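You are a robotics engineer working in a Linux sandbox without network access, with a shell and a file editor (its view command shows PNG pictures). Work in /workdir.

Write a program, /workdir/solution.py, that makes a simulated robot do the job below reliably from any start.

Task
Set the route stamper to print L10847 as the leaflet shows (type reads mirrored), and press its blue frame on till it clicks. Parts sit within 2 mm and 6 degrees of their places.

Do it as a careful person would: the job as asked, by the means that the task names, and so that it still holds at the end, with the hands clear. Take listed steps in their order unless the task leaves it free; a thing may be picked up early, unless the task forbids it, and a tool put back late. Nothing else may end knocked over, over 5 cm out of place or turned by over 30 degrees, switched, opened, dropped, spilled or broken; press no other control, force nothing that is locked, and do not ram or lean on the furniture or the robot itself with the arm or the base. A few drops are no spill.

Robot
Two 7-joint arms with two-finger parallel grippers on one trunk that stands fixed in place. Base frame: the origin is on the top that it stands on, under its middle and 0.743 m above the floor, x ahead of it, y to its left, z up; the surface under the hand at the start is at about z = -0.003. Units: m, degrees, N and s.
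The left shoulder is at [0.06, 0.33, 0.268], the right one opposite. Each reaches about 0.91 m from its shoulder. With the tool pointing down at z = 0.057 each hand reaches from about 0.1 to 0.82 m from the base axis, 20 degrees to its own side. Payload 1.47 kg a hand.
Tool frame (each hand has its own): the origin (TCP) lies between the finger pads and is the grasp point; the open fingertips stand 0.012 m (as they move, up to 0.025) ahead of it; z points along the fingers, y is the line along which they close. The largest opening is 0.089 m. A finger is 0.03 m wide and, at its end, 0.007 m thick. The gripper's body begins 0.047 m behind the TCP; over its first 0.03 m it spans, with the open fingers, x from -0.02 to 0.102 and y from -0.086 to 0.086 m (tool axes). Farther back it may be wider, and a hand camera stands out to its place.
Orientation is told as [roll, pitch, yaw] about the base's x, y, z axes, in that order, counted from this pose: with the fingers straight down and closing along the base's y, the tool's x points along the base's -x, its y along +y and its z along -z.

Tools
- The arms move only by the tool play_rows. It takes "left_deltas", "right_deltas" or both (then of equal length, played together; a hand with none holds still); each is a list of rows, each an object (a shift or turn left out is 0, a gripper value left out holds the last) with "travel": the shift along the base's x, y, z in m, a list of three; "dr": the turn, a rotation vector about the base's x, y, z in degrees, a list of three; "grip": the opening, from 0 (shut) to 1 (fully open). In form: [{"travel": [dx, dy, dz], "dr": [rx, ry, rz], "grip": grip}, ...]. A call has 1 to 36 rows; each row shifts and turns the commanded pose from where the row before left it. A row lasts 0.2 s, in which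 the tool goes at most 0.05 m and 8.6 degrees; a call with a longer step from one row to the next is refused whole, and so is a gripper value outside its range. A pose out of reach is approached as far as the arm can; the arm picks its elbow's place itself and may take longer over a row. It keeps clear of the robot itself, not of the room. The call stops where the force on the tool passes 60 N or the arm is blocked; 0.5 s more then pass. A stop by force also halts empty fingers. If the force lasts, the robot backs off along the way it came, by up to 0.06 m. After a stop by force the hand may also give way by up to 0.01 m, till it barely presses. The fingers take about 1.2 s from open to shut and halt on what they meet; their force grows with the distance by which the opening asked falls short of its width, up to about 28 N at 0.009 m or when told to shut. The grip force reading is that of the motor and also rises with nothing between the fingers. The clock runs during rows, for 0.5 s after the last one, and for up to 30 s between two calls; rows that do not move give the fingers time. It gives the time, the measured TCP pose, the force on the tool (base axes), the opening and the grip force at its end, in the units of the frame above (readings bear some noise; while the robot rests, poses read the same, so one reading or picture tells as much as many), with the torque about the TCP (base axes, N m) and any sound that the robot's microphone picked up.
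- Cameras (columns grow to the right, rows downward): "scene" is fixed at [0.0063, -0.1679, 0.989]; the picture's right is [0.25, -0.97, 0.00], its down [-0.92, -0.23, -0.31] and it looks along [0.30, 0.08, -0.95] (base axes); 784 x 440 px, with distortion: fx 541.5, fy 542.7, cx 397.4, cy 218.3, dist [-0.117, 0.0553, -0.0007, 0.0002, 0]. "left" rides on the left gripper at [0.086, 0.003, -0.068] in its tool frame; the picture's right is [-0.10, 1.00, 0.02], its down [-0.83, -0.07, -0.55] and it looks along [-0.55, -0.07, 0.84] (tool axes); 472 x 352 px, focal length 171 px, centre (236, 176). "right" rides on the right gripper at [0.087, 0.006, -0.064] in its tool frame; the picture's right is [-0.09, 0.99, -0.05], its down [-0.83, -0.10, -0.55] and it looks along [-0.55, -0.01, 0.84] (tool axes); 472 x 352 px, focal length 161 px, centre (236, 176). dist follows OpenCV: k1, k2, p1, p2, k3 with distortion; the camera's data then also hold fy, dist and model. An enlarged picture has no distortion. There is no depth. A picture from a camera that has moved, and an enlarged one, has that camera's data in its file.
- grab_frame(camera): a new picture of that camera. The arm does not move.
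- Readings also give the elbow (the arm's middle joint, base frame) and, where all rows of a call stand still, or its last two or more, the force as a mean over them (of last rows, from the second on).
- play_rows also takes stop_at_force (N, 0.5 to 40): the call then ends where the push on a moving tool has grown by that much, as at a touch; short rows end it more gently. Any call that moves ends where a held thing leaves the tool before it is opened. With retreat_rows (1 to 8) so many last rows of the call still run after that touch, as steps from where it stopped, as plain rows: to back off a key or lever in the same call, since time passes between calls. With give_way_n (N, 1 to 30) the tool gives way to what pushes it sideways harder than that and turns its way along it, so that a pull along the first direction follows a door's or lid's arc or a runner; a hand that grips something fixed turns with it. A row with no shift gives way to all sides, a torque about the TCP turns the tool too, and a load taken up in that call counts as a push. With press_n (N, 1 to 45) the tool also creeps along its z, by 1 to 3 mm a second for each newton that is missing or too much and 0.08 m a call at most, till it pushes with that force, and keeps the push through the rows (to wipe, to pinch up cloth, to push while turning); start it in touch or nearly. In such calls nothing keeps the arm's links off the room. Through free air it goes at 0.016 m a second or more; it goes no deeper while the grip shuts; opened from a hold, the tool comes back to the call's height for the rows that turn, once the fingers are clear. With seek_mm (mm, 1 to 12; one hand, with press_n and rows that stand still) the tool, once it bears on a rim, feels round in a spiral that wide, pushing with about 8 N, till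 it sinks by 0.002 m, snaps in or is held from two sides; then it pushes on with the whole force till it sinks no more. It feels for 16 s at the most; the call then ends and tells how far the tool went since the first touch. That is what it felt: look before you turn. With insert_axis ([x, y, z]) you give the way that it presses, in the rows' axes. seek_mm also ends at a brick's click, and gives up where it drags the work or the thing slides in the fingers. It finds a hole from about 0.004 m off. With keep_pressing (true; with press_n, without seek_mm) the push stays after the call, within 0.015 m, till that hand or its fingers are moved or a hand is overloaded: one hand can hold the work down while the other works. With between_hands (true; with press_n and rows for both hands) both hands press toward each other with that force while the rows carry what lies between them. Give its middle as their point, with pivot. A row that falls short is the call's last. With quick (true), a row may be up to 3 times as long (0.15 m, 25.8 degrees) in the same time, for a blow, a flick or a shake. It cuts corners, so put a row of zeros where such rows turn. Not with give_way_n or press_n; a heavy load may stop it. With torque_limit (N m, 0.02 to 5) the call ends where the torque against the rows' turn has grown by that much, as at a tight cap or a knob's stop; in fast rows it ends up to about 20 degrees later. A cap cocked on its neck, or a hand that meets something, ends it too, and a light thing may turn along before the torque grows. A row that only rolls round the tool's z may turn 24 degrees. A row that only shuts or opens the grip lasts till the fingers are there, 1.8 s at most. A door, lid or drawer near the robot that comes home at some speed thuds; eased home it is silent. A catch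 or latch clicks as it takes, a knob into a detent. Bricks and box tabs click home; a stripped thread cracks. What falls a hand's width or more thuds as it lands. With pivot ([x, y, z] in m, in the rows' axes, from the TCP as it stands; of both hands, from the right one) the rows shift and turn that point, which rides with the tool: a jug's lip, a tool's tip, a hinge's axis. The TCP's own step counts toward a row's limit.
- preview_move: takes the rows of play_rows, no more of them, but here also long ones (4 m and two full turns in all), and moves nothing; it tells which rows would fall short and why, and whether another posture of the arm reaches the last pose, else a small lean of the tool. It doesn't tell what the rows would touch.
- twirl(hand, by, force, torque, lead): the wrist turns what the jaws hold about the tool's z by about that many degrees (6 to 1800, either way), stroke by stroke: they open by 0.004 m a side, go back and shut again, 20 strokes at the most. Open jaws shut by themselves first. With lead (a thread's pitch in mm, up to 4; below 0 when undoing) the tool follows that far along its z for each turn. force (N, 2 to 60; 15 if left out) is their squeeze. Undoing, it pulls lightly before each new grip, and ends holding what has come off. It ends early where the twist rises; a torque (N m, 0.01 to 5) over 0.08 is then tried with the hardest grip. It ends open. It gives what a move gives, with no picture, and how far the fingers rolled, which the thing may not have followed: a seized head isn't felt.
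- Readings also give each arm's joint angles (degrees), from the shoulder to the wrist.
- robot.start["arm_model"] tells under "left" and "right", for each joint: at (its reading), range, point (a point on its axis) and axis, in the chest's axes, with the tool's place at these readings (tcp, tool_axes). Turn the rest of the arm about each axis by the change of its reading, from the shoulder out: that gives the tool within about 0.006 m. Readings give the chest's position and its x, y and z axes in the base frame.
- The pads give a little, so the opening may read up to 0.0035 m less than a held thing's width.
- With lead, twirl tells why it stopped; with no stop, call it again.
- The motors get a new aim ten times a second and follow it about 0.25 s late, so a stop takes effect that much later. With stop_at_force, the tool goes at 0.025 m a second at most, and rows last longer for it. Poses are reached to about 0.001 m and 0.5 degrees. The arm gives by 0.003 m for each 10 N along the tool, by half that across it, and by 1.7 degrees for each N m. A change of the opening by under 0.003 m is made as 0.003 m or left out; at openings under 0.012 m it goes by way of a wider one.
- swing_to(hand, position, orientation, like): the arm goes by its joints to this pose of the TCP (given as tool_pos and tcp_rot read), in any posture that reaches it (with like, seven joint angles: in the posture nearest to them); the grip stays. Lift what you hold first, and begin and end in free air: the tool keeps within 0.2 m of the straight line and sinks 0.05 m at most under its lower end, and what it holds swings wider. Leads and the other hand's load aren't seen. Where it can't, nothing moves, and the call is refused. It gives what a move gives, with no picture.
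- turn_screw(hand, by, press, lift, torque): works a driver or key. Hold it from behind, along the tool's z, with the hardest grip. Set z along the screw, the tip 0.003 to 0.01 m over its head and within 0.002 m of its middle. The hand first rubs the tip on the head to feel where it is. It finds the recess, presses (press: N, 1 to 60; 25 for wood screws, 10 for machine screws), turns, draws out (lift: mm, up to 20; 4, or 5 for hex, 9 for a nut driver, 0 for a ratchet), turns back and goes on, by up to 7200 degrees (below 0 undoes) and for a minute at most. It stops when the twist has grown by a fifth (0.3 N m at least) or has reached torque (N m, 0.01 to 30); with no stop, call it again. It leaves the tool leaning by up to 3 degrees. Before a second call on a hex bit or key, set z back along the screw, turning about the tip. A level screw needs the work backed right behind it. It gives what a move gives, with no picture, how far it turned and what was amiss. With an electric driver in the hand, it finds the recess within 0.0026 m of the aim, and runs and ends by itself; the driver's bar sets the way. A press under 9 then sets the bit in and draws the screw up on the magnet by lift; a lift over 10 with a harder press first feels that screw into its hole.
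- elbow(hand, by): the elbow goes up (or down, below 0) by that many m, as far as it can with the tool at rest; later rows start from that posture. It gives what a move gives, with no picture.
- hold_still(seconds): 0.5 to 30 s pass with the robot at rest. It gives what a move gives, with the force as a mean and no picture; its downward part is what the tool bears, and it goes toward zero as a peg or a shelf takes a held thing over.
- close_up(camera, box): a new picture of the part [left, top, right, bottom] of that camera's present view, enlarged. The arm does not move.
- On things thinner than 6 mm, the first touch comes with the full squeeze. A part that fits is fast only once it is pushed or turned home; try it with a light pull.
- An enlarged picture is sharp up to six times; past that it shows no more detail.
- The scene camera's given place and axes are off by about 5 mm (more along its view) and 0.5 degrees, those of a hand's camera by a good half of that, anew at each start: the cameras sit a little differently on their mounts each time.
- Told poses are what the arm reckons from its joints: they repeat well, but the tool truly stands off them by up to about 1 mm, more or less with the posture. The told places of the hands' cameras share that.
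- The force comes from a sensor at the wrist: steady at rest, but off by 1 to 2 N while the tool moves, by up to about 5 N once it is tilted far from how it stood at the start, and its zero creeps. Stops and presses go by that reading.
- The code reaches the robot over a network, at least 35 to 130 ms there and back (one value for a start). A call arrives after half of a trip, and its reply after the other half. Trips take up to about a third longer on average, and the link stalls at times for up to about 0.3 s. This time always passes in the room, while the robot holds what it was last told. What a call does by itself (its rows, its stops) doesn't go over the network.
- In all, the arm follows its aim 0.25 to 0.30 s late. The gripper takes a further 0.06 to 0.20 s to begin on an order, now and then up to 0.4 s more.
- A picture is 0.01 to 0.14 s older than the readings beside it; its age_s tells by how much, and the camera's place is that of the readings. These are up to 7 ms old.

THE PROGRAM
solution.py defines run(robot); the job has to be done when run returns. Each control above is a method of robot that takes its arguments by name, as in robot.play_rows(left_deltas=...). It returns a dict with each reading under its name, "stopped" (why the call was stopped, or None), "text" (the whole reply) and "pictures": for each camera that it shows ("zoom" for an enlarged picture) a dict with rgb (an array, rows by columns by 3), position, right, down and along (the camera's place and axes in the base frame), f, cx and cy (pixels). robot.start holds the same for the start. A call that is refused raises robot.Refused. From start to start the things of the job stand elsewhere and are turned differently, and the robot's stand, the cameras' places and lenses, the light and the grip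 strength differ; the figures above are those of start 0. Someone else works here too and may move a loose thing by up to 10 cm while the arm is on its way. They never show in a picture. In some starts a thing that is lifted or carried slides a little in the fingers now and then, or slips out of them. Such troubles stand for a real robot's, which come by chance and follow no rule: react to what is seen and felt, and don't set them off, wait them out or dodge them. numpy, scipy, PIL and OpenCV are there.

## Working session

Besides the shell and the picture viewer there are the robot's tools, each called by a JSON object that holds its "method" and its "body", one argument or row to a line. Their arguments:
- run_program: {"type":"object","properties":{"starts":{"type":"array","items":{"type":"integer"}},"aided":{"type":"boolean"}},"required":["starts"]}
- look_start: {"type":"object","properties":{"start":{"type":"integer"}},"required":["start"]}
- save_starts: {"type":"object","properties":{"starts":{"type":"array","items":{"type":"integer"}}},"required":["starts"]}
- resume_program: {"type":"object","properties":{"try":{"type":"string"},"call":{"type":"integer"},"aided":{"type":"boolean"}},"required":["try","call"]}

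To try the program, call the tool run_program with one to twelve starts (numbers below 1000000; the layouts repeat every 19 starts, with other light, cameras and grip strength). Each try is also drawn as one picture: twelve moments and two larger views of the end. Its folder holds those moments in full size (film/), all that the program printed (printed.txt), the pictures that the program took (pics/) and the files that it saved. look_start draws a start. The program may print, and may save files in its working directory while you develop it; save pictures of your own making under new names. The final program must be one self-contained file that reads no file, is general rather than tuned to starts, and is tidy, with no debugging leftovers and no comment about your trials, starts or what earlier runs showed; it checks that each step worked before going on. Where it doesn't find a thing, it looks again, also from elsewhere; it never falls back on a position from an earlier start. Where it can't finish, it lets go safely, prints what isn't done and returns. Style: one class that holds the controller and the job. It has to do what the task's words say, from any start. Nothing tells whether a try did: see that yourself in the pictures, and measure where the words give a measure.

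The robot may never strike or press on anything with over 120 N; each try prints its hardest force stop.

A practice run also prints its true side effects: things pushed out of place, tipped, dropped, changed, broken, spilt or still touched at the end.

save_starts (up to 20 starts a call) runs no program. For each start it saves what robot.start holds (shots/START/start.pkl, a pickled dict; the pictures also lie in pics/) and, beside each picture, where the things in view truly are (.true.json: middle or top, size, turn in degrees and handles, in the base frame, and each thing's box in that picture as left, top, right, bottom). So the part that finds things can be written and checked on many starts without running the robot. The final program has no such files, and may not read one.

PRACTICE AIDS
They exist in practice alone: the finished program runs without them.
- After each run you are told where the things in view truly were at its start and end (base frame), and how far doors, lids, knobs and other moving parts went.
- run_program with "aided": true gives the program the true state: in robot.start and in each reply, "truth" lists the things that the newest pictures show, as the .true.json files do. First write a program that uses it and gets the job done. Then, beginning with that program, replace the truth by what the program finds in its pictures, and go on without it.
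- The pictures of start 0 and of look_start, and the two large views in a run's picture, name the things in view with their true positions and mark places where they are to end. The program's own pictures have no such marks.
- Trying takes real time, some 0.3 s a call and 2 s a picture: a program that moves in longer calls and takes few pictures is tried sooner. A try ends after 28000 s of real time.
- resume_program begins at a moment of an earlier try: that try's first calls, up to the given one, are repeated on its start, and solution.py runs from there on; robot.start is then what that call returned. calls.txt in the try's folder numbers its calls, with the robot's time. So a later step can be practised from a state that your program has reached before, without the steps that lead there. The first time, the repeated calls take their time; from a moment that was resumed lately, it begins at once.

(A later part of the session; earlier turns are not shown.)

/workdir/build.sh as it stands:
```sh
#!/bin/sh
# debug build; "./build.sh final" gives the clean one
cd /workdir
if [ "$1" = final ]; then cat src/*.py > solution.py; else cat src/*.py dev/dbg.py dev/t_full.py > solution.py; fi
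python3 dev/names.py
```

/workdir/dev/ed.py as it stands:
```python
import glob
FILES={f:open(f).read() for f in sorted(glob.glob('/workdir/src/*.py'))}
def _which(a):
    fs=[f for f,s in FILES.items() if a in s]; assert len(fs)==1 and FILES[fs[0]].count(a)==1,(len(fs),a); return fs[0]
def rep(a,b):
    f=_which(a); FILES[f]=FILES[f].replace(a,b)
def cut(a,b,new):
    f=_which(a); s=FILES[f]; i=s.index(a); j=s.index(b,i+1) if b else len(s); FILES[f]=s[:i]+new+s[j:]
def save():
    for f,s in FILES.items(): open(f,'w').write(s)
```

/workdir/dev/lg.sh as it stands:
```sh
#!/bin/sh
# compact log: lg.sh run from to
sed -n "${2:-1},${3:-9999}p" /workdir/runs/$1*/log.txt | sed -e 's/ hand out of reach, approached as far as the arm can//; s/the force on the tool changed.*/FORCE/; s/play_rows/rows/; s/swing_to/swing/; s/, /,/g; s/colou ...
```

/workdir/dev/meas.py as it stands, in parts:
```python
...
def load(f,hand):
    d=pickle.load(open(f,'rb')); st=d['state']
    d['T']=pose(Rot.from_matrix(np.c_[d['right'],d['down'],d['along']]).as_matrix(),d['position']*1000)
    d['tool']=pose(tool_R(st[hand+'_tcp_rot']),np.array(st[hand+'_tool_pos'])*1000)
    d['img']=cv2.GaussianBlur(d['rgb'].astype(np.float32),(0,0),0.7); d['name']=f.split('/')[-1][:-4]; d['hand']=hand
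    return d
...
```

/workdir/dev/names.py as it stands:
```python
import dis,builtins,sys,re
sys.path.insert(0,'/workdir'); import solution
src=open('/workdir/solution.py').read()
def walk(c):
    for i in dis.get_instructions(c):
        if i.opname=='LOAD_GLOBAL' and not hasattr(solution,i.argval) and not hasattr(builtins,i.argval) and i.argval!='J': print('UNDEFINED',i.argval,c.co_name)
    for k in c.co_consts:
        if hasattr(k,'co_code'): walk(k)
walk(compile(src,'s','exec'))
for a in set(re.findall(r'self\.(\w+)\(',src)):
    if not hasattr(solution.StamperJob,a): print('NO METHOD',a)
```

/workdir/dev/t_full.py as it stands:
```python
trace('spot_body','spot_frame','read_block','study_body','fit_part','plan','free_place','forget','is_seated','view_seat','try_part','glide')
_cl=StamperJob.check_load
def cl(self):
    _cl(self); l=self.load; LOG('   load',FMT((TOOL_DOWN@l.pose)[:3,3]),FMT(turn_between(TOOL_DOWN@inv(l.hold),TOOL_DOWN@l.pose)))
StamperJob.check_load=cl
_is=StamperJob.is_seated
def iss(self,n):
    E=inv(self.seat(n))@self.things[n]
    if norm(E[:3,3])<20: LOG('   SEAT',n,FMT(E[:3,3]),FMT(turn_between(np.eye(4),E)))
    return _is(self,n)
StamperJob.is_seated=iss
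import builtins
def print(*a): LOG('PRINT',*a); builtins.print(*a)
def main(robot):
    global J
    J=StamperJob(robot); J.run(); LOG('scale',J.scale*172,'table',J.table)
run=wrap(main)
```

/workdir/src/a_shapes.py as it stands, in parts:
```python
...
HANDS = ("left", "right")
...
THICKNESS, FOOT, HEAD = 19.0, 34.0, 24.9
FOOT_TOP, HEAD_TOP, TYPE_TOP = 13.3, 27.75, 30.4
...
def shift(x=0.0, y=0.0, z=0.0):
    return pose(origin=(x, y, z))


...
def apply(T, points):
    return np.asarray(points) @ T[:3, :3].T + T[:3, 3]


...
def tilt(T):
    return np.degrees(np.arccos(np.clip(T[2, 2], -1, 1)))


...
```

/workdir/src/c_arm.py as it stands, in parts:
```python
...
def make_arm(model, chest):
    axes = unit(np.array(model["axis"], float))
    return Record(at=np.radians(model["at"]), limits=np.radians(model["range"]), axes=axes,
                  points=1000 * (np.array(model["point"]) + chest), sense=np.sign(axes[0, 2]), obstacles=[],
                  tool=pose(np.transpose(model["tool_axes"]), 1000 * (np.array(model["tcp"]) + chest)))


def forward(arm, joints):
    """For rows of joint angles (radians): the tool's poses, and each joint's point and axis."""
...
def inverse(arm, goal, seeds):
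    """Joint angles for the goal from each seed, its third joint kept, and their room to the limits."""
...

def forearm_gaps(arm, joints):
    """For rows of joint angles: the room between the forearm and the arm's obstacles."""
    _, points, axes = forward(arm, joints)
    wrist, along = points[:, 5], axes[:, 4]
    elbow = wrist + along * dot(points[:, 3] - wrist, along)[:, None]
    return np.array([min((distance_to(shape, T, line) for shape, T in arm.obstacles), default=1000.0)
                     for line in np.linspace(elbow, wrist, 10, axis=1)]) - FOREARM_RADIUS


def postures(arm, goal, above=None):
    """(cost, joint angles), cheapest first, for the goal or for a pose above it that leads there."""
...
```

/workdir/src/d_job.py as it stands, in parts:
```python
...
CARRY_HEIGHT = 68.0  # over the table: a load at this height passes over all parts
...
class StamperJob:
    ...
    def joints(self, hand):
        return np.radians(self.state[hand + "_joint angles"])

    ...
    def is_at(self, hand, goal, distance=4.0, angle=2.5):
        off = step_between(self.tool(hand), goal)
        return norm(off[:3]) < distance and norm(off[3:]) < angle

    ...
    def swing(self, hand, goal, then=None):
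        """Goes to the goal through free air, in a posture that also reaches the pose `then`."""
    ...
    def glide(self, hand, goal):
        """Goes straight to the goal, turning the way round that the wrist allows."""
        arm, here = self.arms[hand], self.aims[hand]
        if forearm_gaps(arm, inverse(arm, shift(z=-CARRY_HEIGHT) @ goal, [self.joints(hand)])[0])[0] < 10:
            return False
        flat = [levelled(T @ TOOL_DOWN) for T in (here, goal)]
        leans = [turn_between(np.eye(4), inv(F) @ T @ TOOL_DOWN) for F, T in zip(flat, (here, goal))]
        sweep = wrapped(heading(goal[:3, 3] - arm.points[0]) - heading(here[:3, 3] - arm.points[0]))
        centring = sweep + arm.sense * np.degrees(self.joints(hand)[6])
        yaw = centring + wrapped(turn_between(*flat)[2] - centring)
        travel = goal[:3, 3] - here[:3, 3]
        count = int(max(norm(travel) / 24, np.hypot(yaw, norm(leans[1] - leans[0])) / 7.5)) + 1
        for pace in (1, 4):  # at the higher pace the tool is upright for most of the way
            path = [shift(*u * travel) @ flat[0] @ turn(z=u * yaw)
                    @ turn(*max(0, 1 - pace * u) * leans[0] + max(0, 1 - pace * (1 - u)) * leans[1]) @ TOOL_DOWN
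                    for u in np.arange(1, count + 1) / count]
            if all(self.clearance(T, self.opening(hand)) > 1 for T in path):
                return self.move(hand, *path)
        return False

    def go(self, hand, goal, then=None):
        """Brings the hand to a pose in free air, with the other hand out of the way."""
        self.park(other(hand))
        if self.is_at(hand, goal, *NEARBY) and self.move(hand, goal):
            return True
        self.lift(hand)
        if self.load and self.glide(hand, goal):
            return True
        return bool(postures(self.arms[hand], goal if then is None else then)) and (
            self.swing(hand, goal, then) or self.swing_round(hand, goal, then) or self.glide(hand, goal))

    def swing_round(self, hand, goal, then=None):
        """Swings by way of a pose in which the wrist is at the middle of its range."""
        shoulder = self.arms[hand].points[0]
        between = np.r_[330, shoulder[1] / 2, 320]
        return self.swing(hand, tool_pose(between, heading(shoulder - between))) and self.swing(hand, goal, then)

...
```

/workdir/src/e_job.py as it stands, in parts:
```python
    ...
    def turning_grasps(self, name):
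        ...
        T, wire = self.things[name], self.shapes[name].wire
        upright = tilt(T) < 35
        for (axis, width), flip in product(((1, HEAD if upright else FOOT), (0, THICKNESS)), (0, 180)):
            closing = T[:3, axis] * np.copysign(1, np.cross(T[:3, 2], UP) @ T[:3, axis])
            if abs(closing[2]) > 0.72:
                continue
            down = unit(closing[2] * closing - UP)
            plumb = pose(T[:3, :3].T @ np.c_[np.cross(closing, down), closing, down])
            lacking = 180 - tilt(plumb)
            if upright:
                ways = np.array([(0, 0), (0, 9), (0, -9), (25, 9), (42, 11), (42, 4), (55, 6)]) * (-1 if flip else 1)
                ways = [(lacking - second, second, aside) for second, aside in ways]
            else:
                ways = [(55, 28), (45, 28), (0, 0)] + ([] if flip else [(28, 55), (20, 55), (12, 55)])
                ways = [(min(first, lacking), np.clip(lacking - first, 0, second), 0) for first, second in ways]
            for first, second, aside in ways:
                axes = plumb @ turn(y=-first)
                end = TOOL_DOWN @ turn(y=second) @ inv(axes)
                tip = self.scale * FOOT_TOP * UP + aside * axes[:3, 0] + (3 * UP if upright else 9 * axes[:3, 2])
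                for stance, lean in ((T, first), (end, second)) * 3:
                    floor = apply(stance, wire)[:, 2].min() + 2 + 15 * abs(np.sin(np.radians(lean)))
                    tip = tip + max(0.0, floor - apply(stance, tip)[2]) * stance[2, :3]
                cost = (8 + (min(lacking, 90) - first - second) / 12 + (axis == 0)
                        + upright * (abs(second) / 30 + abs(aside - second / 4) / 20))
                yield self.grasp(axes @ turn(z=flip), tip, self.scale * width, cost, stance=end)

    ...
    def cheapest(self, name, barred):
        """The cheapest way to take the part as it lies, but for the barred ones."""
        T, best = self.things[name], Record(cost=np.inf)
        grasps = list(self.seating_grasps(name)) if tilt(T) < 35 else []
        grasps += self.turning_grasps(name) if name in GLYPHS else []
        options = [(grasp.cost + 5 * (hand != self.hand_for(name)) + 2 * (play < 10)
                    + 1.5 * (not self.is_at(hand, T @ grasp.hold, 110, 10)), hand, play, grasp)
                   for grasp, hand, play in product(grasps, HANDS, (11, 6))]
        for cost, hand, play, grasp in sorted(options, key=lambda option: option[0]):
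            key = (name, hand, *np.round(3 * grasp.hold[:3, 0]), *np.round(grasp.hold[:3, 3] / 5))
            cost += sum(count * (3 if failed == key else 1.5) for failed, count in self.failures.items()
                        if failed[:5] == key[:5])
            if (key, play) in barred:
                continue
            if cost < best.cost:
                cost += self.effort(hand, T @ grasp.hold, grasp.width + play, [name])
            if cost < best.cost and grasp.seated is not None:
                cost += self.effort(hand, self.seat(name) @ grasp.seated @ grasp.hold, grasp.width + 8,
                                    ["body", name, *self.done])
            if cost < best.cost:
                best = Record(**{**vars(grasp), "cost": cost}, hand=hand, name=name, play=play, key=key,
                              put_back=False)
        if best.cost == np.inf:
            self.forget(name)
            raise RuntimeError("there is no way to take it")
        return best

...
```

{"method": "run_program", "body": {
  "starts": [11,6,12,13],
  "aided": true
}}

```text
start 11: the program ran to its end; ended at 340 s after 312 calls; force stops 0; side effects: none; picture: runs/025_start11/film.png
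truly, at the start (base frame, m): route stamper body middle [0.356, -0.125, 0.024], turned 42.0 degrees; figure four type block middle [0.242, 0.137, 0.024], turned -164.0 degrees; figure zero type block middle [0.342, 0.13, 0.024], turned -160.0 degrees; figure seven type block middle [0.373, 0.155, 0.024], turned 19.0 degrees; figure one type block middle [0.458, 0.058, 0.024], turned -16.0 degrees; letter l type block middle [0.261, 0.186, 0.024], turned 25.0 degrees; figure eight type block middle [0.455, 0.232, 0.01], turned 89.0 degrees; blue locking frame middle [0.337, -0.354, 0.021], turned -99.0 degrees; figure three type block middle [0.42, 0.122, 0.024], turned -88.0 degrees; type board middle [0.348, 0.12, 0.004], turned -88.0 degrees; figure six type block middle [0.349, 0.066, 0.024], turned -91.0 degrees; letter h type block middle [0.275, 0.118, 0.024], turned -88.0 degrees; route stamper leaflet middle [0.589, -0.049, 0.132], turned -89.0 degrees; frame rest middle [0.337, -0.354, 0.008], turned -99.0 degrees
truly, at the end (base frame, m): route stamper body middle [0.355, -0.126, 0.024], turned 42.0 degrees; figure four type block middle [0.381, -0.103, 0.041], turned -138.0 degrees; figure zero type block middle [0.346, -0.135, 0.041], turned -138.0 degrees; figure seven type block middle [0.399, -0.087, 0.041], turned -138.0 degrees; figure one type block middle [0.329, -0.15, 0.041], turned -138.0 degrees; letter l type block middle [0.311, -0.167, 0.041], turned -138.0 degrees; figure eight type block middle [0.364, -0.119, 0.041], turned -138.0 degrees; blue locking frame middle [0.355, -0.126, 0.045], turned -138.0 degrees; figure six type block middle [0.349, 0.066, 0.024], turned -91.0 degrees; route stamper leaflet middle [0.589, -0.049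, 0.132], turned -89.0 degrees; frame rest middle [0.337, -0.354, 0.008], turned -99.0 degrees; letter h type block middle [0.275, 0.118, 0.024], turned -88.0 degrees; figure three type block middle [0.42, 0.122, 0.024], turned -88.0 degrees; type board middle [0.348, 0.12, 0.004], turned -88.0 degrees
The stamper is set to print L10847 and its frame has clicked on.

start 6: the program ran to its end; ended at 538 s after 443 calls; force stops 0; side effects: none; picture: runs/025_start6/film.png
truly, at the start (base frame, m): route stamper body middle [0.285, -0.046, 0.018], turned 82.0 degrees; figure four type block middle [0.236, 0.263, 0.02], turned -59.0 degrees; figure zero type block middle [0.091, 0.099, 0.012], turned 127.0 degrees; figure seven type block middle [0.176, 0.254, 0.02], turned 54.0 degrees; figure one type block middle [0.031, 0.198, 0.012], turned 14.0 degrees; letter l type block middle [0.108, 0.236, 0.02], turned -86.0 degrees; figure eight type block middle [0.216, 0.31, 0.012], turned 63.0 degrees; blue locking frame middle [0.371, -0.258, 0.014], turned 66.0 degrees; route stamper leaflet middle [0.445, 0.195, 0.13], turned -62.0 degrees; figure six type block middle [0.221, 0.138, 0.02], turned -68.0 degrees; figure three type block middle [0.259, 0.215, 0.02], turned -65.0 degrees; type board middle [0.198, 0.186, 0.002], turned -65.0 degrees; letter h type block middle [0.138, 0.157, 0.02], turned -65.0 degrees; frame rest middle [0.389, -0.257, 0.006], turned -46.0 degrees
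truly, at the end (base frame, m): route stamper body middle [0.286, -0.045, 0.018], turned 82.0 degrees; figure four type block middle [0.291, -0.014, 0.034], turned -98.0 degrees; figure zero type block middle [0.285, -0.055, 0.034], turned -98.0 degrees; figure seven type block middle [0.293, 0.007, 0.034], turned -98.0 degrees; figure one type block middle [0.281, -0.075, 0.034], turned -98.0 degrees; letter l type block middle [0.278, -0.096, 0.034], turned -98.0 degrees; figure eight type block middle [0.287, -0.034, 0.034], turned -98.0 degrees; blue locking frame middle [0.286, -0.045, 0.037], turned 82.0 degrees; figure six type block middle [0.221, 0.138, 0.02], turned -68.0 degrees; frame rest middle [0.389, -0.257, 0.006], turned -46.0 degrees; letter h type block middle [0.138, 0.157, 0.02], turned -65.0 degrees; type board middle [0.198, 0.186, 0.002], turned -65.0 degrees; figure three type block middle [0.259, 0.215, 0.02], turned -65.0 degrees; route stamper leaflet middle [0.465, 0.205, 0.13], turned -67.0 degrees
Setback with block L: the fingers did not close on it as they should.
The stamper is set to print L10847 and its frame has clicked on.

start 12: the program ran to its end; ended at 294 s after 271 calls; force stops 0; side effects: none; picture: runs/025_start12/film.png
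truly, at the start (base frame, m): route stamper body middle [0.286, -0.088, 0.021], turned 2.0 degrees; figure four type block middle [0.286, 0.034, 0.022], turned 160.0 degrees; figure zero type block middle [0.249, -0.007, 0.018], turned -6.0 degrees; figure seven type block middle [0.356, 0.089, 0.022], turned 85.0 degrees; figure one type block middle [0.325, 0.146, 0.022], turned -20.0 degrees; letter l type block middle [0.433, 0.16, 0.022], turned -66.0 degrees; figure eight type block middle [0.27, 0.145, 0.022], turned 91.0 degrees; blue locking frame middle [0.245, -0.386, 0.019], turned -108.0 degrees; route stamper leaflet middle [0.557, -0.136, 0.13], turned -97.0 degrees; letter h type block middle [0.26, 0.095, 0.022], turned -93.0 degrees; figure three type block middle [0.407, 0.088, 0.022], turned -93.0 degrees; figure six type block middle [0.331, 0.038, 0.022], turned -96.0 degrees; type board middle [0.334, 0.091, 0.002], turned -93.0 degrees; frame rest middle [0.245, -0.386, 0.006], turned -108.0 degrees
truly, at the end (base frame, m): route stamper body middle [0.286, -0.087, 0.021], turned 2.0 degrees; figure four type block middle [0.321, -0.086, 0.038], turned -178.0 degrees; figure zero type block middle [0.275, -0.088, 0.038], turned 2.0 degrees; figure seven type block middle [0.344, -0.085, 0.038], turned -177.0 degrees; figure one type block middle [0.252, -0.088, 0.038], turned 2.0 degrees; letter l type block middle [0.229, -0.09, 0.038], turned -178.0 degrees; figure eight type block middle [0.298, -0.087, 0.038], turned -178.0 degrees; blue locking frame middle [0.286, -0.087, 0.042], turned 3.0 degrees; figure six type block middle [0.331, 0.038, 0.022], turned -96.0 degrees; letter h type block middle [0.26, 0.095, 0.022], turned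 -93.0 degrees; type board middle [0.334, 0.091, 0.002], turned -93.0 degrees; figure three type block middle [0.407, 0.088, 0.022], turned -93.0 degrees; route stamper leaflet middle [0.557, -0.136, 0.13], turned -97.0 degrees; frame rest middle [0.245, -0.386, 0.006], turned -108.0 degrees
The stamper is set to print L10847 and its frame has clicked on.

start 13: the program ran to its end; ended at 324 s after 281 calls; force stops 0; side effects: none; picture: runs/025_start13/film.png
truly, at the start (base frame, m): route stamper body middle [0.262, 0.014, 0.013], turned -123.0 degrees; figure four type block middle [0.267, 0.379, 0.013], turned 36.0 degrees; figure zero type block middle [0.366, 0.29, 0.013], turned 179.0 degrees; figure seven type block middle [0.437, 0.347, 0.013], turned -91.0 degrees; figure one type block middle [0.258, 0.224, 0.013], turned 180.0 degrees; letter l type block middle [0.418, 0.202, 0.013], turned -70.0 degrees; figure eight type block middle [0.342, 0.165, 0.005], turned 83.0 degrees; blue locking frame middle [0.202, -0.192, 0.007], turned -61.0 degrees; route stamper leaflet middle [0.569, 0.096, 0.123], turned -97.0 degrees; figure six type block middle [0.352, 0.233, 0.013], turned -103.0 degrees; figure three type block middle [0.435, 0.276, 0.013], turned -100.0 degrees; type board middle [0.362, 0.289, -0.005], turned -100.0 degrees; letter h type block middle [0.288, 0.302, 0.013], turned -100.0 degrees; frame rest middle [0.228, -0.198, -0.001], turned -117.0 degrees
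truly, at the end (base frame, m): route stamper body middle [0.26, 0.012, 0.013], turned -123.0 degrees; figure four type block middle [0.277, 0.039, 0.028], turned -122.0 degrees; figure zero type block middle [0.254, 0.003, 0.028], turned -122.0 degrees; figure seven type block middle [0.289, 0.057, 0.028], turned -122.0 degrees; figure one type block middle [0.242, -0.015, 0.028], turned -123.0 degrees; letter l type block middle [0.231, -0.033, 0.028], turned -123.0 degrees; figure eight type block middle [0.266, 0.021, 0.028], turned -122.0 degrees; blue locking frame middle [0.26, 0.012, 0.032], turned 57.0 degrees; frame rest middle [0.228, -0.198, -0.001], turned -117.0 degrees; figure six type block middle [0.352, 0.233, 0.013], turned -103.0 degrees; route stamper leaflet middle [0.569, 0.096, 0.123], turned -97.0 degrees; letter h type block middle [0.288, 0.302, 0.013], turned -100.0 degrees; type board middle [0.362, 0.289, -0.005], turned -100.0 degrees; figure three type block middle [0.435, 0.276, 0.013], turned -100.0 degrees
The stamper is set to print L10847 and its frame has clicked on.
```

```bash
cd /workdir && python3 dev/judge.py 025; python3 - <<'EOF'
import pickle,numpy as np
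st,log=pickle.load(open('/workdir/runs/025_start6/rec.pkl','rb')); last=None
for i,(n,k,o) in enumerate(log):
    if isinstance(o,dict):
        for t in o.get('truth') or []:
            if 'leaflet' in t['name'] and (t['centre'],t['yaw'])!=last: last=(t['centre'],t['yaw']); print(i+1,n,last)
EOF
```

```text
025_start11 312 calls; refused 0 stops 3 elbow y 0.4492 -0.331 maxF 21.8
    200 TRUTH moved figure eight type block [299. -40.  28.] [299. -40.  18.]
    202 TRUTH moved figure eight type block [299. -40.  18.] [292. -44.  16.]
    290 TRUTH moved figure four type block [210. -10.  26.] [210. -10.  16.]
025_start12 271 calls; refused 0 stops 3 elbow y 0.444 -0.5279 maxF 14.9
    149 TRUTH moved figure zero type block [150. -10.  24.] [150. -10.  14.]
025_start13 281 calls; refused 0 stops 2 elbow y 0.36 -0.365 maxF 11.3
    250 TRUTH moved figure four type block [240. 170.  16.] [240. 170.   6.]
025_start6 443 calls; refused 0 stops 5 elbow y 0.5279 -0.3501 maxF 14.7
    52 PRINT Setback with block L: the fingers did not close on it as they should.
    86 TRUTH moved letter l type block [211.  20.  21.] [211.  20.  12.]
    175 TRUTH moved figure one type block [179. -41.  19.] [179. -41.  12.]
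    255 ['the left forearm leant on something, up to 10 N']
    268 ['the left forearm leant on something, up to 7 N']
    269 ['the left forearm leant on something, up to 28 N']
    315 TRUTH moved figure eight type block [210.  19.  17.] [210.  20.  12.]
    453 TRUTH moved figure seven type block [151.  20.  21.] [151.  20.  12.]
1 grab_frame ([0.445, 0.195, 0.13], -62.0)
219 play_rows ([0.462, 0.203, 0.13], -66.0)
227 play_rows ([0.462, 0.203, 0.13], -67.0)
228 play_rows ([0.465, 0.205, 0.13], -67.0)
```

```bash
cd /workdir && W=175 dev/lg.sh 025_start6 238 285 | grep -v "^fit"; echo; W=175 dev/lg.sh 025_start6 20 56 | grep -v "^fit"
```

```text
plan 0 -> {hold:(5.9,0.0,39.8) yaw 0.0 tilt 180.0 width:23.09 cost:5.34 hand:left name:0}
is_seated 0 -> False
 [213] rows left 244.3 [0.095,0.0964,0.0884] [0.1,-0.4,127.0] [139,-69,-66,168,-62,74,74] F [0.0,0.0,0.0] w 0.0345 
 [214] rows left 245.6 [0.0949,0.0953,0.0884] [-0.1,0.3,126.5] [139,-68,-66,168,-62,74,74] F [0.0,-0.1,-0.1] w 0.0345 
 [215] rows left 249.2 [0.0952,0.0953,0.0364] [-0.1,0.2,126.5] [143,-62,-80,169,-75,64,77] F [0.0,0.0,-0.1] w 0.0345 
 [217] rows left 251.4 [0.0951,0.0953,0.0364] [0.0,0.2,126.5] [143,-62,-80,169,-75,64,77] F [0.0,0.0,0.0] w 0.0231 
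 [218] rows left 253.1 [0.0946,0.0955,0.1034] [0.0,0.2,126.5] [138,-69,-62,167,-59,76,73] F [0.0,-0.3,-0.3] w 0.0231 
 [219] rows left 260.4 [0.284,-0.0488,0.1032] [0.1,0.5,-98.1] [164,-88,-78,126,-81,99,-168] F [0.0,0.1,-0.2] w 0.0231 ['the left forearm leant on something,up to 10 N']
glide left -> True
 load [6.21,-0.01,-39.61] [0.0,-0.2,-0.0]
view_seat -> True
 [223] rows left 262.1 [0.284,-0.0487,0.0812] [0.1,0.2,-98.6] [163,-89,-81,127,-84,97,-168] F [0.1,-0.1,-0.2] w 0.0231 
 load [6.02,0.0,-39.44] [0.0,-0.2,-0.0]
view_seat -> True
 [227] rows left 263.6 [0.2846,-0.0491,0.0757] [0.2,0.3,-98.6] [163,-89,-82,127,-84,96,-168] F [0.2,-0.1,0.0] w 0.0231 ['the left forearm leant on something,up to 7 N']
 [228] rows left 266.2 [0.2847,-0.0492,0.0599] [0.1,0.2,-98.6] [163,-90,-84,127,-86,95,-168] F [-0.1,0.0,-0.1] w 0.0231 ['the left forearm leant on something,up to 28 N']
 [229] rows left 268.1 [0.2847,-0.0492,0.0598] [0.1,0.2,-98.6] [163,-90,-84,127,-86,95,-168] F [0.1,-0.1,0.0] w 0.0312 
 [230] rows left 269.1 [0.2846,-0.0486,0.0884] [0.1,0.2,-98.6] [163,-89,-80,127,-83,98,-168] F [0.1,-0.1,-0.3] w 0.0312 
 SEAT 0 [0.14,0.14,-0.34] [-0.0,-0.02,-0.39]
is_seated 0 -> True
try_part 0 -> True
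 [232] rows left 271.2 [0.2849,-0.0483,0.1453] [0.1,0.2,-98.6] [164,-86,-73,124,-77,102,-168] F [0.1,0.0,-0.2] w 0.0312 
 [233] swing left 275.0 [0.3299,0.2499,0.5595] [-0.2,-0.1,89.8] [17,-19,0,78,0,121,-73] F [-0.2,-0.2,0.0] w 0.0312 
plan 8 -> {hold:(9.0,0.0,39.8) yaw 0.0 tilt 180.0 width:23.09 cost:18.68 hand:right name:8}
 [248] rows right 291.5 [0.2905,-0.56,0.3299] [0.1,-0.1,-140.0] [-42,-30,-2,128,-1,82,-84] F [-0.4,0.2,0.3] w 0.0341 
 [249] swing right 294.0 [0.3298,-0.1642,0.3202] [0.0,0.2,-148.3] [5,-34,19,131,11,82,-12] F [0.0,0.4,-0.2] w 0.0341 
 [250] swing right 297.3 [0.2199,0.3182,0.1454] [-0.2,0.5,-116.4] [64,46,20,66,-15,70,20] F [-0.3,0.1,0.0] w 0.0341 

read_block -> {(220.5,138.5,4.6) yaw -67.5 tilt 0.1 c:0.86 m:0.89 name:6 o:0.93}
read_block -> {(30.3,199.0,-3.2) yaw -165.6 tilt 0.2 c:1.00 m:0.83 name:1 o:0.92}
read_block -> {(137.4,157.9,6.5) yaw 115.4 tilt 0.5 c:0.86 m:0.85 name:H o:0.86}
read_block -> {(107.3,236.5,5.5) yaw -85.8 tilt 0.3 c:0.87 m:0.83 name:L o:0.90}
read_block -> {(174.9,254.4,5.7) yaw 54.3 tilt 0.3 c:0.92 m:0.85 name:7 o:0.85}
read_block -> {(258.0,215.4,6.0) yaw -64.7 tilt 0.4 c:0.85 m:0.84 name:3 o:0.83}
read_block -> {(235.3,263.0,5.8) yaw -59.4 tilt 0.4 c:0.92 m:0.84 name:4 o:0.86}
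read_block -> {(215.4,311.2,-3.6) yaw 63.7 tilt 0.6 c:0.96 m:0.84 name:8 o:0.89}
plan L -> {hold:(16.6,-0.0,34.3) yaw -180.0 tilt 125.0 width:23.09 cost:14.17 hand:left name:L}
 [48] rows left 33.7 [0.3146,0.144,0.2699] [-0.2,8.0,31.4] [6,-31,20,136,17,78,-129] F [-0.1,0.1,0.1] w 0.0341 
 [49] swing left 40.0 [0.1088,0.2199,0.1475] [-0.7,55.3,-86.4] [8,-30,71,151,9,95,152] F [-0.1,-0.1,-1.0] w 0.0341 
 [50] rows left 41.7 [0.1088,0.2198,0.0828] [-0.7,55.3,-86.5] [-12,-24,94,153,11,82,156] F [0.1,0.0,-1.0] w 0.0341 
read_block -> {(107.7,237.0,6.7) yaw -85.9 tilt 0.3 c:0.96 m:0.99 name:L o:0.97}
forget L -> None
plan L -> {hold:(16.6,-0.0,34.3) yaw -180.0 tilt 125.0 width:23.09 cost:12.67 hand:left name:L}
is_seated L -> False
 [55] rows left 44.0 [0.1088,0.2198,0.0828] [-0.7,55.3,-86.5] [-12,-24,94,153,11,82,156] F [0.0,0.0,-1.0] w 0.0341 
 [56] rows left 45.3 [0.1094,0.2206,0.0899] [0.2,54.8,-85.7] [-7,-24,89,154,11,83,156] F [0.0,0.0,-1.1] w 0.0341 
 [57] rows left 48.9 [0.1089,0.2207,0.0406] [0.2,54.8,-85.7] [-26,-30,111,153,18,75,153] F [0.1,0.1,-1.0] w 0.0341 
 [59] rows left 51.0 [0.1088,0.2207,0.0407] [0.2,54.8,-85.7] [-26,-30,111,153,18,75,153] F [-0.1,0.0,-0.8] w 0.0316 
 [60] rows left 52.4 [0.1088,0.2207,0.0406] [0.2,54.8,-85.7] [-26,-30,111,153,18,74,153] F [-0.1,0.0,-0.9] w 0.0335 
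forget L -> None
PRINT Setback with block L: the fingers did not close on it as they should.
 [61] rows left 53.9 [0.1089,0.2204,0.0901] [0.2,54.7,-85.7] [-7,-27,89,153,12,84,154] F [-0.2,0.0,-1.2] w 0.0335 
 [62] rows left 57.9 [0.1091,0.2204,0.3771] [0.2,54.7,-85.7] [30,-35,38,125,-8,132,145] F [-0.1,0.2,-1.2] w 0.0335 
 [63] swing left 62.0 [0.1544,0.1554,0.3782] [0.1,-16.9,117.4] [29,-41,20,123,8,113,-18] F [-0.1,0.3,-0.2] w 0.0335 
 [64] rows left 64.2 [0.1546,0.1557,0.2526] [0.0,-17.0,117.5] [31,-46,23,146,11,94,-18] F [0.1,0.4,-0.1] w 0.0335 
```

```bash
cd /workdir && cat > /tmp/e.py <<'EOF'
exec(open('/workdir/dev/ed.py').read())
rep('''        if forearm_gaps(arm, inverse(arm, shift(z=-CARRY_HEIGHT) @ goal, [self.joints(hand)])[0])[0] < 10:
            return False
''','')
rep('''        if self.load and self.glide(hand, goal):
            return True
        return bool(postures(self.arms[hand], goal if then is None else then)) and (
            self.swing(hand, goal, then) or self.swing_round(hand, goal, then) or self.glide(hand, goal))
''','''        if not postures(self.arms[hand], goal if then is None else then):
            return False
        if self.load and self.glide(hand, goal):
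            return True
        return self.swing(hand, goal, then) or self.swing_round(hand, goal, then) or self.glide(hand, goal)
''')
rep('''        arm, here = self.arms[hand], self.aims[hand]
        flat =''','''        arm, here = self.arms[hand], self.aims[hand]
        if elbow_lean(arm, self.joints(hand)) > 25 and not self.is_at(hand, goal, 160, 30):
            return False  # on a long straight way, an elbow that leans out would sink
        flat =''')
rep('''def forearm_gaps(''','''def elbow_lean(arm, joints):
    """By what angle the plane of the upper arm and the forearm is off the vertical."""
    return np.degrees(np.arcsin(abs(forward(arm, joints[None])[2][0, 3, 2])))


def forearm_gaps(''')
rep('''floor = apply(stance, wire)[:, 2].min() + 2 + 15''','''floor = apply(stance, wire)[:, 2].min() + ledge + 15''')
rep('''            lacking = 180 - tilt(plumb)
''','''            lacking = 180 - tilt(plumb)
            ledge = self.scale * FOOT_TOP + 1 if width == HEAD else 2
''')
rep('grasp.cost + 5 * (hand','grasp.cost + 3 * (hand')
save()
EOF
python3 /tmp/e.py; python3 - <<'EOF'
exec(open('/workdir/dev/rep.py').read())
for d in sorted(glob.glob('/workdir/runs/025*')):
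    st,log=pickle.load(open(d+'/rec.pkl','rb')); arms={h:make_arm(st['arm_model'][h],st['chest position']) for h in HANDS}
    out=[]
    for i,(n,k,o) in enumerate(log):
        if isinstance(o,dict) and n in('play_rows','swing_to'):
            h=k.get('hand') or ('left' if 'left_deltas' in k else 'right')
            e=elbow_lean(arms[h],np.radians(o[h+'_joint angles']))
            if e>20 or o['left_elbow'][1]>0.45: out.append(f"{i+1}{h[0]}:{e:.0f}({o[h+'_elbow'][1]:.2f})")
    print(d[-11:],' '.join(out))
EOF
python3 dev/t_plan.py 2 4 6 7 8 9 11 16 18
```

```text
025_start11 54l:20(0.20) 55l:20(0.20) 183l:32(0.31) 184l:31(0.30) 189l:31(0.30) 190l:31(0.30) 191l:25(0.29) 193l:25(0.29) 194l:32(0.31) 200l:20(0.30)
025_start12 241r:39(-0.06) 242r:21(-0.16) 246r:21(-0.16) 247r:22(-0.15) 248r:65(-0.46) 250r:65(-0.46) 251r:62(-0.44) 252r:47(-0.40) 254r:51(-0.53) 257r:48(-0.47) 258r:48(-0.46) 260r:48(-0.46) 261r:48(-0.47) 263r:48(-0.47) 264r:41(-0.46) 265r:40(-0.46) 266r:40(-0.46) 267r:40(-0.45) 268r:40(-0.45) 269r:40(-0.45) 270r:40(-0.47) 271r:40(-0.50)
025_start13 179l:37(0.29) 180l:37(0.28) 185l:37(0.28) 186l:36(0.29) 190l:24(0.34) 252r:38(-0.28) 253r:34(-0.30) 257r:34(-0.30) 258r:35(-0.31)
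/025_start6 49l:29(0.30) 50l:24(0.25) 55l:24(0.25) 56l:24(0.26) 57l:28(0.21) 59l:28(0.21) 60l:28(0.21) 61l:27(0.26) 62l:20(0.37) 147l:29(0.47) 152l:29(0.47) 153l:29(0.47) 156l:20(0.40) 157l:31(0.49) 158l:24(0.53) 207l:41(0.47) 208l:58(0.47) 213l:58(0.47) 214l:58(0.47) 215l:60(0.44) 217l:60(0.44) 218l:56(0.47) 219l:78(0.36) 223l:81(0.37) 227l:82(0.37) 228l:84(0.37) 229l:84(0.37) 230l:80(0.37) 232l:72(0.36) 384l:36(0.19) 388l:36(0.18) 392l:36(0.18) 393l:36(0.17) 394l:36(0.17) 395l:36(0.19) 397l:36(0.21)
2 L:l0.6 | 1:l3.3 | 0:l3.1 | 8:l4.5 | 4:l2.1 | 7:l0.9 | f:l6.9 lean26 x-10 j3=0 j4=86 5 s
4 L:l1.6 | 1:l2.4 | 0:l0.3 | 8:l0.3 | 4:r3.3 | 7:l*10.6 lean25 | f:r0.8 x0 j3=0 j4=169 2 s
6 L:l*12.6 lean42 | 1:r3.5 | 0:r3.4 | 8:r6.1 | 4:r3.1 | 7:r3.3 | f:r0.4 x0 j3=0 j4=160 3 s
7 L:l2.9 | 1:l*9.2 | 0:l0.3 | 8:l0.6 | 4:l0.6 | 7:l0.4 | f:r6.2 lean14 x-50 j3=0 j4=177 4 s
8 L:r3.3 | 1:l3.3 | 0:l2.1 | 8:l0.6 | 4:l*11.7 lean25 | 7:l2.3 | f:r2.7 x0 j3=20 j4=178 4 s
9 L:l0.5 | 1:l0.7 | 0:l1.0 | 8:l0.7 | 4:l2.3 | 7:r3.1 | f:r0.5 x0 j3=0 j4=162 1 s
11 L:l2.4 | 1:l1.0 | 0:l0.4 | 8:l0.3 | 4:l*10.1 | 7:l0.4 | f:r0.8 x0 j3=0 j4=168 1 s
16 L:l1.0 | 1:r4.4 | 0:r3.8 | 8:l0.6 | 4:r6.4 | 7:r3.3 | f:r0.8 x0 j3=0 j4=166 3 s
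18 L:l0.9 | 1:l1.6 | 0:l1.8 | 8:r4.3 | 4:l3.1 | 7:l3.7 | f:l3.6 x0 j3=0 j4=100 3 s
```

```bash
cd /workdir && cat > /tmp/e.py <<'EOF'
exec(open('/workdir/dev/ed.py').read())
rep('''        if elbow_lean(arm, self.joints(hand)) > 25 and not self.is_at(hand, goal, 160, 30):
            return False  # on a long straight way, an elbow that leans out would sink
''','')
rep('''        if self.load and self.glide(hand, goal):
''','''        sagging = elbow_lean(self.arms[hand], self.joints(hand)) > 25  # it would sink on a long straight way
        if self.load and (not sagging or self.is_at(hand, goal, 160, 30)) and self.glide(hand, goal):
''')
save()
EOF
python3 /tmp/e.py; ./build.sh
```

```text
(no output)
```

{"method": "run_program", "body": {
  "starts": [14,15,16,17,18],
  "aided": true
}}

```text
start 14: the program ran to its end; ended at 280 s after 253 calls; force stops 0; side effects: none; picture: runs/026_start14/film.png
truly, at the start (base frame, m): route stamper body middle [0.305, -0.09, 0.018], turned -3.0 degrees; figure four type block middle [0.235, 0.17, 0.015], turned 60.0 degrees; figure zero type block middle [0.361, 0.176, 0.019], turned 47.0 degrees; figure seven type block middle [0.411, 0.015, 0.019], turned -69.0 degrees; figure one type block middle [0.435, 0.176, 0.019], turned -154.0 degrees; letter l type block middle [0.297, 0.029, 0.019], turned 85.0 degrees; figure eight type block middle [0.26, 0.063, 0.019], turned -56.0 degrees; blue locking frame middle [0.232, -0.359, 0.016], turned -115.0 degrees; figure six type block middle [0.352, 0.041, 0.019], turned -95.0 degrees; route stamper leaflet middle [0.562, -0.201, 0.127], turned -99.0 degrees; figure three type block middle [0.424, 0.098, 0.019], turned -92.0 degrees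; letter h type block middle [0.284, 0.103, 0.019], turned -92.0 degrees; type board middle [0.354, 0.101, -0.001], turned -92.0 degrees
truly, at the end (base frame, m): route stamper body middle [0.306, -0.089, 0.018], turned -3.0 degrees; figure four type block middle [0.271, -0.088, 0.036], turned -3.0 degrees; figure zero type block middle [0.318, -0.09, 0.036], turned 177.0 degrees; figure seven type block middle [0.248, -0.087, 0.036], turned -3.0 degrees; figure one type block middle [0.341, -0.092, 0.036], turned -3.0 degrees; letter l type block middle [0.365, -0.093, 0.036], turned -3.0 degrees; figure eight type block middle [0.294, -0.089, 0.036], turned -3.0 degrees; blue locking frame middle [0.306, -0.089, 0.039], turned 177.0 degrees; figure six type block middle [0.352, 0.041, 0.019], turned -95.0 degrees; letter h type block middle [0.284, 0.103, 0.019], turned -92.0 degrees; type board middle [0.354, 0.101, -0.001], turned -92.0 degrees; figure three type block middle [0.424, 0.098, 0.019], turned -92.0 degrees; route stamper leaflet middle [0.562, -0.201, 0.127], turned -99.0 degrees; frame rest middle [0.232, -0.359, 0.003], turned -115.0 degrees
The stamper is set to print L10847 and its frame has clicked on.

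start 15: the program ran to its end; ended at 254 s after 238 calls; force stops 0; side effects: none; picture: runs/026_start15/film.png
truly, at the start (base frame, m): route stamper body middle [0.235, -0.123, 0.015], turned -121.0 degrees; figure four type block middle [0.129, -0.031, 0.008], turned -81.0 degrees; figure zero type block middle [0.25, 0.002, 0.016], turned 81.0 degrees; figure seven type block middle [0.269, 0.114, 0.016], turned 148.0 degrees; figure one type block middle [0.195, 0.139, 0.016], turned 124.0 degrees; letter l type block middle [0.238, 0.068, 0.016], turned -149.0 degrees; figure eight type block middle [0.361, 0.146, 0.008], turned 42.0 degrees; blue locking frame middle [0.239, -0.36, 0.014], turned 135.0 degrees; route stamper leaflet middle [0.495, -0.116, 0.125], turned -87.0 degrees; figure six type block middle [0.26, 0.025, 0.016], turned -82.0 degrees; figure three type block middle [0.315, 0.095, 0.016], turned -79.0 degrees; type board middle [0.249, 0.082, -0.004], turned -79.0 degrees; frame rest middle [0.238, -0.349, 0.001], turned -81.0 degrees; letter h type block middle [0.183, 0.069, 0.016], turned -79.0 degrees
truly, at the end (base frame, m): route stamper body middle [0.235, -0.122, 0.015], turned -122.0 degrees; figure four type block middle [0.253, -0.093, 0.032], turned -122.0 degrees; figure zero type block middle [0.229, -0.132, 0.032], turned -121.0 degrees; figure seven type block middle [0.265, -0.074, 0.032], turned -121.0 degrees; figure one type block middle [0.218, -0.151, 0.032], turned -121.0 degrees; letter l type block middle [0.206, -0.171, 0.032], turned -122.0 degrees; figure eight type block middle [0.241, -0.113, 0.032], turned -121.0 degrees; blue locking frame middle [0.235, -0.122,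 0.036], turned -122.0 degrees; figure six type block middle [0.26, 0.025, 0.016], turned -82.0 degrees; letter h type block middle [0.183, 0.069, 0.016], turned -79.0 degrees; route stamper leaflet middle [0.495, -0.116, 0.125], turned -87.0 degrees; type board middle [0.249, 0.082, -0.004], turned -79.0 degrees; figure three type block middle [0.315, 0.095, 0.016], turned -79.0 degrees; frame rest middle [0.238, -0.349, 0.001], turned -81.0 degrees
The stamper is set to print L10847 and its frame has clicked on.

start 16: the program ran to its end; ended at 298 s after 261 calls; force stops 0; side effects: none; picture: runs/026_start16/film.png
truly, at the start (base frame, m): route stamper body middle [0.258, -0.041, 0.02], turned -77.0 degrees; figure four type block middle [0.261, 0.297, 0.021], turned 70.0 degrees; figure zero type block middle [0.199, 0.288, 0.021], turned -80.0 degrees; figure seven type block middle [0.254, 0.23, 0.021], turned 5.0 degrees; figure one type block middle [0.153, 0.212, 0.021], turned -163.0 degrees; letter l type block middle [0.34, 0.197, 0.021], turned 96.0 degrees; figure eight type block middle [0.366, 0.127, 0.012], turned -63.0 degrees; blue locking frame middle [0.342, -0.267, 0.014], turned -6.0 degrees; route stamper leaflet middle [0.55, 0.036, 0.129], turned -75.0 degrees; figure three type block middle [0.33, 0.233, 0.021], turned -73.0 degrees; figure six type block middle [0.275, 0.154, 0.021], turned -76.0 degrees; frame rest middle [0.347, -0.248, 0.005], turned -76.0 degrees; type board middle [0.257, 0.211, 0.0], turned -73.0 degrees; letter h type block middle [0.185, 0.189, 0.021], turned -73.0 degrees
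truly, at the end (base frame, m): route stamper body middle [0.259, -0.041, 0.02], turned -77.0 degrees; figure four type block middle [0.251, -0.007, 0.037], turned -77.0 degrees; figure zero type block middle [0.261, -0.053, 0.037], turned 103.0 degrees; figure seven type block middle [0.246, 0.016, 0.037], turned -77.0 degrees; figure one type block middle [0.266, -0.075, 0.037], turned 103.0 degrees; letter l type block middle [0.271, -0.098, 0.037], turned -77.0 degrees; figure eight type block middle [0.256, -0.03, 0.037], turned -77.0 degrees; blue locking frame middle [0.259, -0.041, 0.041], turned 103.0 degrees; figure six type block middle [0.275, 0.154, 0.021], turned -76.0 degrees; frame rest middle [0.347, -0.248, 0.005], turned -76.0 degrees; letter h type block middle [0.185, 0.189, 0.021], turned -73.0 degrees; route stamper leaflet middle [0.55, 0.036, 0.129], turned -75.0 degrees; type board middle [0.257, 0.211, 0.0], turned -73.0 degrees; figure three type block middle [0.33, 0.233, 0.021], turned -73.0 degrees
The stamper is set to print L10847 and its frame has clicked on.

start 17: the program ran to its end; ended at 385 s after 344 calls; force stops 0; side effects: none; picture: runs/026_start17/film.png
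truly, at the start (base frame, m): route stamper body middle [0.334, -0.144, 0.019], turned 139.0 degrees; figure four type block middle [0.254, 0.204, 0.011], turned -70.0 degrees; figure zero type block middle [0.293, 0.032, 0.019], turned 92.0 degrees; figure seven type block middle [0.341, 0.214, 0.011], turned 58.0 degrees; figure one type block middle [0.349, 0.097, 0.019], turned 138.0 degrees; letter l type block middle [0.235, 0.061, 0.016], turned 72.0 degrees; figure eight type block middle [0.228, 0.147, 0.006], turned 132.0 degrees; blue locking frame middle [0.256, -0.331, 0.013], turned 171.0 degrees; figure three type block middle [0.426, 0.086, 0.019], turned -98.0 degrees; type board middle [0.357, 0.095, 0.0], turned -98.0 degrees; letter h type block middle [0.289, 0.105, 0.019], turned -98.0 degrees; figure six type block middle [0.35, 0.042, 0.019], turned -101.0 degrees; route stamper leaflet middle [0.58, -0.168, 0.128], turned -99.0 degrees; frame rest middle [0.253, -0.346, 0.004], turned -120.0 degrees
truly, at the end (base frame, m): route stamper body middle [0.336, -0.141, 0.019], turned 139.0 degrees; figure four type block middle [0.31, -0.119, 0.036], turned -41.0 degrees; figure zero type block middle [0.344, -0.149, 0.036], turned 139.0 degrees; figure seven type block middle [0.293, -0.104, 0.036], turned -41.0 degrees; figure one type block middle [0.362, -0.165, 0.036], turned 139.0 degrees; letter l type block middle [0.379, -0.18, 0.036], turned -41.0 degrees; figure eight type block middle [0.327, -0.134, 0.036], turned -41.0 degrees; blue locking frame middle [0.336, -0.141, 0.04], turned 139.0 degrees; figure six type block middle [0.35, 0.042, 0.019], turned -101.0 degrees; route stamper leaflet middle [0.58, -0.168, 0.128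], turned -99.0 degrees; frame rest middle [0.253, -0.346, 0.004], turned -120.0 degrees; figure three type block middle [0.426, 0.086, 0.019], turned -98.0 degrees; type board middle [0.357, 0.095, 0.0], turned -98.0 degrees; letter h type block middle [0.289, 0.105, 0.019], turned -98.0 degrees
Setback with block 4: it has shifted in the fingers.
The stamper is set to print L10847 and its frame has clicked on.

start 18: the program ran to its end; ended at 73 s after 77 calls; force stops 0; side effects: none; picture: runs/026_start18/film.png
truly, at the start (base frame, m): route stamper body middle [0.195, -0.007, 0.017], turned 168.0 degrees; figure four type block middle [0.281, 0.222, 0.018], turned -168.0 degrees; figure zero type block middle [0.2, 0.094, 0.018], turned 11.0 degrees; figure seven type block middle [0.151, 0.072, 0.018], turned 170.0 degrees; figure one type block middle [0.252, 0.142, 0.018], turned -56.0 degrees; letter l type block middle [0.33, 0.215, 0.018], turned -39.0 degrees; figure eight type block middle [0.189, 0.183, 0.018], turned 73.0 degrees; blue locking frame middle [0.223, -0.232, 0.016], turned -97.0 degrees; route stamper leaflet middle [0.494, -0.027, 0.129], turned -82.0 degrees; figure three type block middle [0.308, 0.153, 0.018], turned -85.0 degrees; figure six type block middle [0.243, 0.09, 0.018], turned -88.0 degrees; type board middle [0.237, 0.146, 0.0], turned -85.0 degrees; letter h type block middle [0.167, 0.14, 0.018], turned -85.0 degrees
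truly, at the end (base frame, m): route stamper body middle [0.195, -0.007, 0.017], turned 168.0 degrees; figure four type block middle [0.281, 0.222, 0.018], turned -168.0 degrees; figure zero type block middle [0.2, 0.094, 0.018], turned 11.0 degrees; figure seven type block middle [0.151, 0.072, 0.018], turned 170.0 degrees; figure one type block middle [0.252, 0.142, 0.018], turned -56.0 degrees; letter l type block middle [0.33, 0.215, 0.018], turned -39.0 degrees; figure eight type block middle [0.189, 0.183, 0.018], turned 73.0 degrees; blue locking frame middle [0.223, -0.232, 0.016], turned -97.0 degrees; figure six type block middle [0.243, 0.09, 0.018], turned -88.0 degrees; letter h type block middle [0.167, 0.14, 0.018], turned -85.0 degrees; type board middle [0.237, 0.146, 0.0], turned -85.0 degrees; figure three type block middle [0.308, 0.153, 0.018], turned -85.0 degrees; route stamper leaflet middle [0.494, -0.027, 0.129], turned -82.0 degrees; frame rest middle [0.223, -0.232, 0.004], turned -97.0 degrees
Stopped: the body can't be measured. Not set: block L, block 1, block 0, block 8, block 4, block 7, the frame.
```

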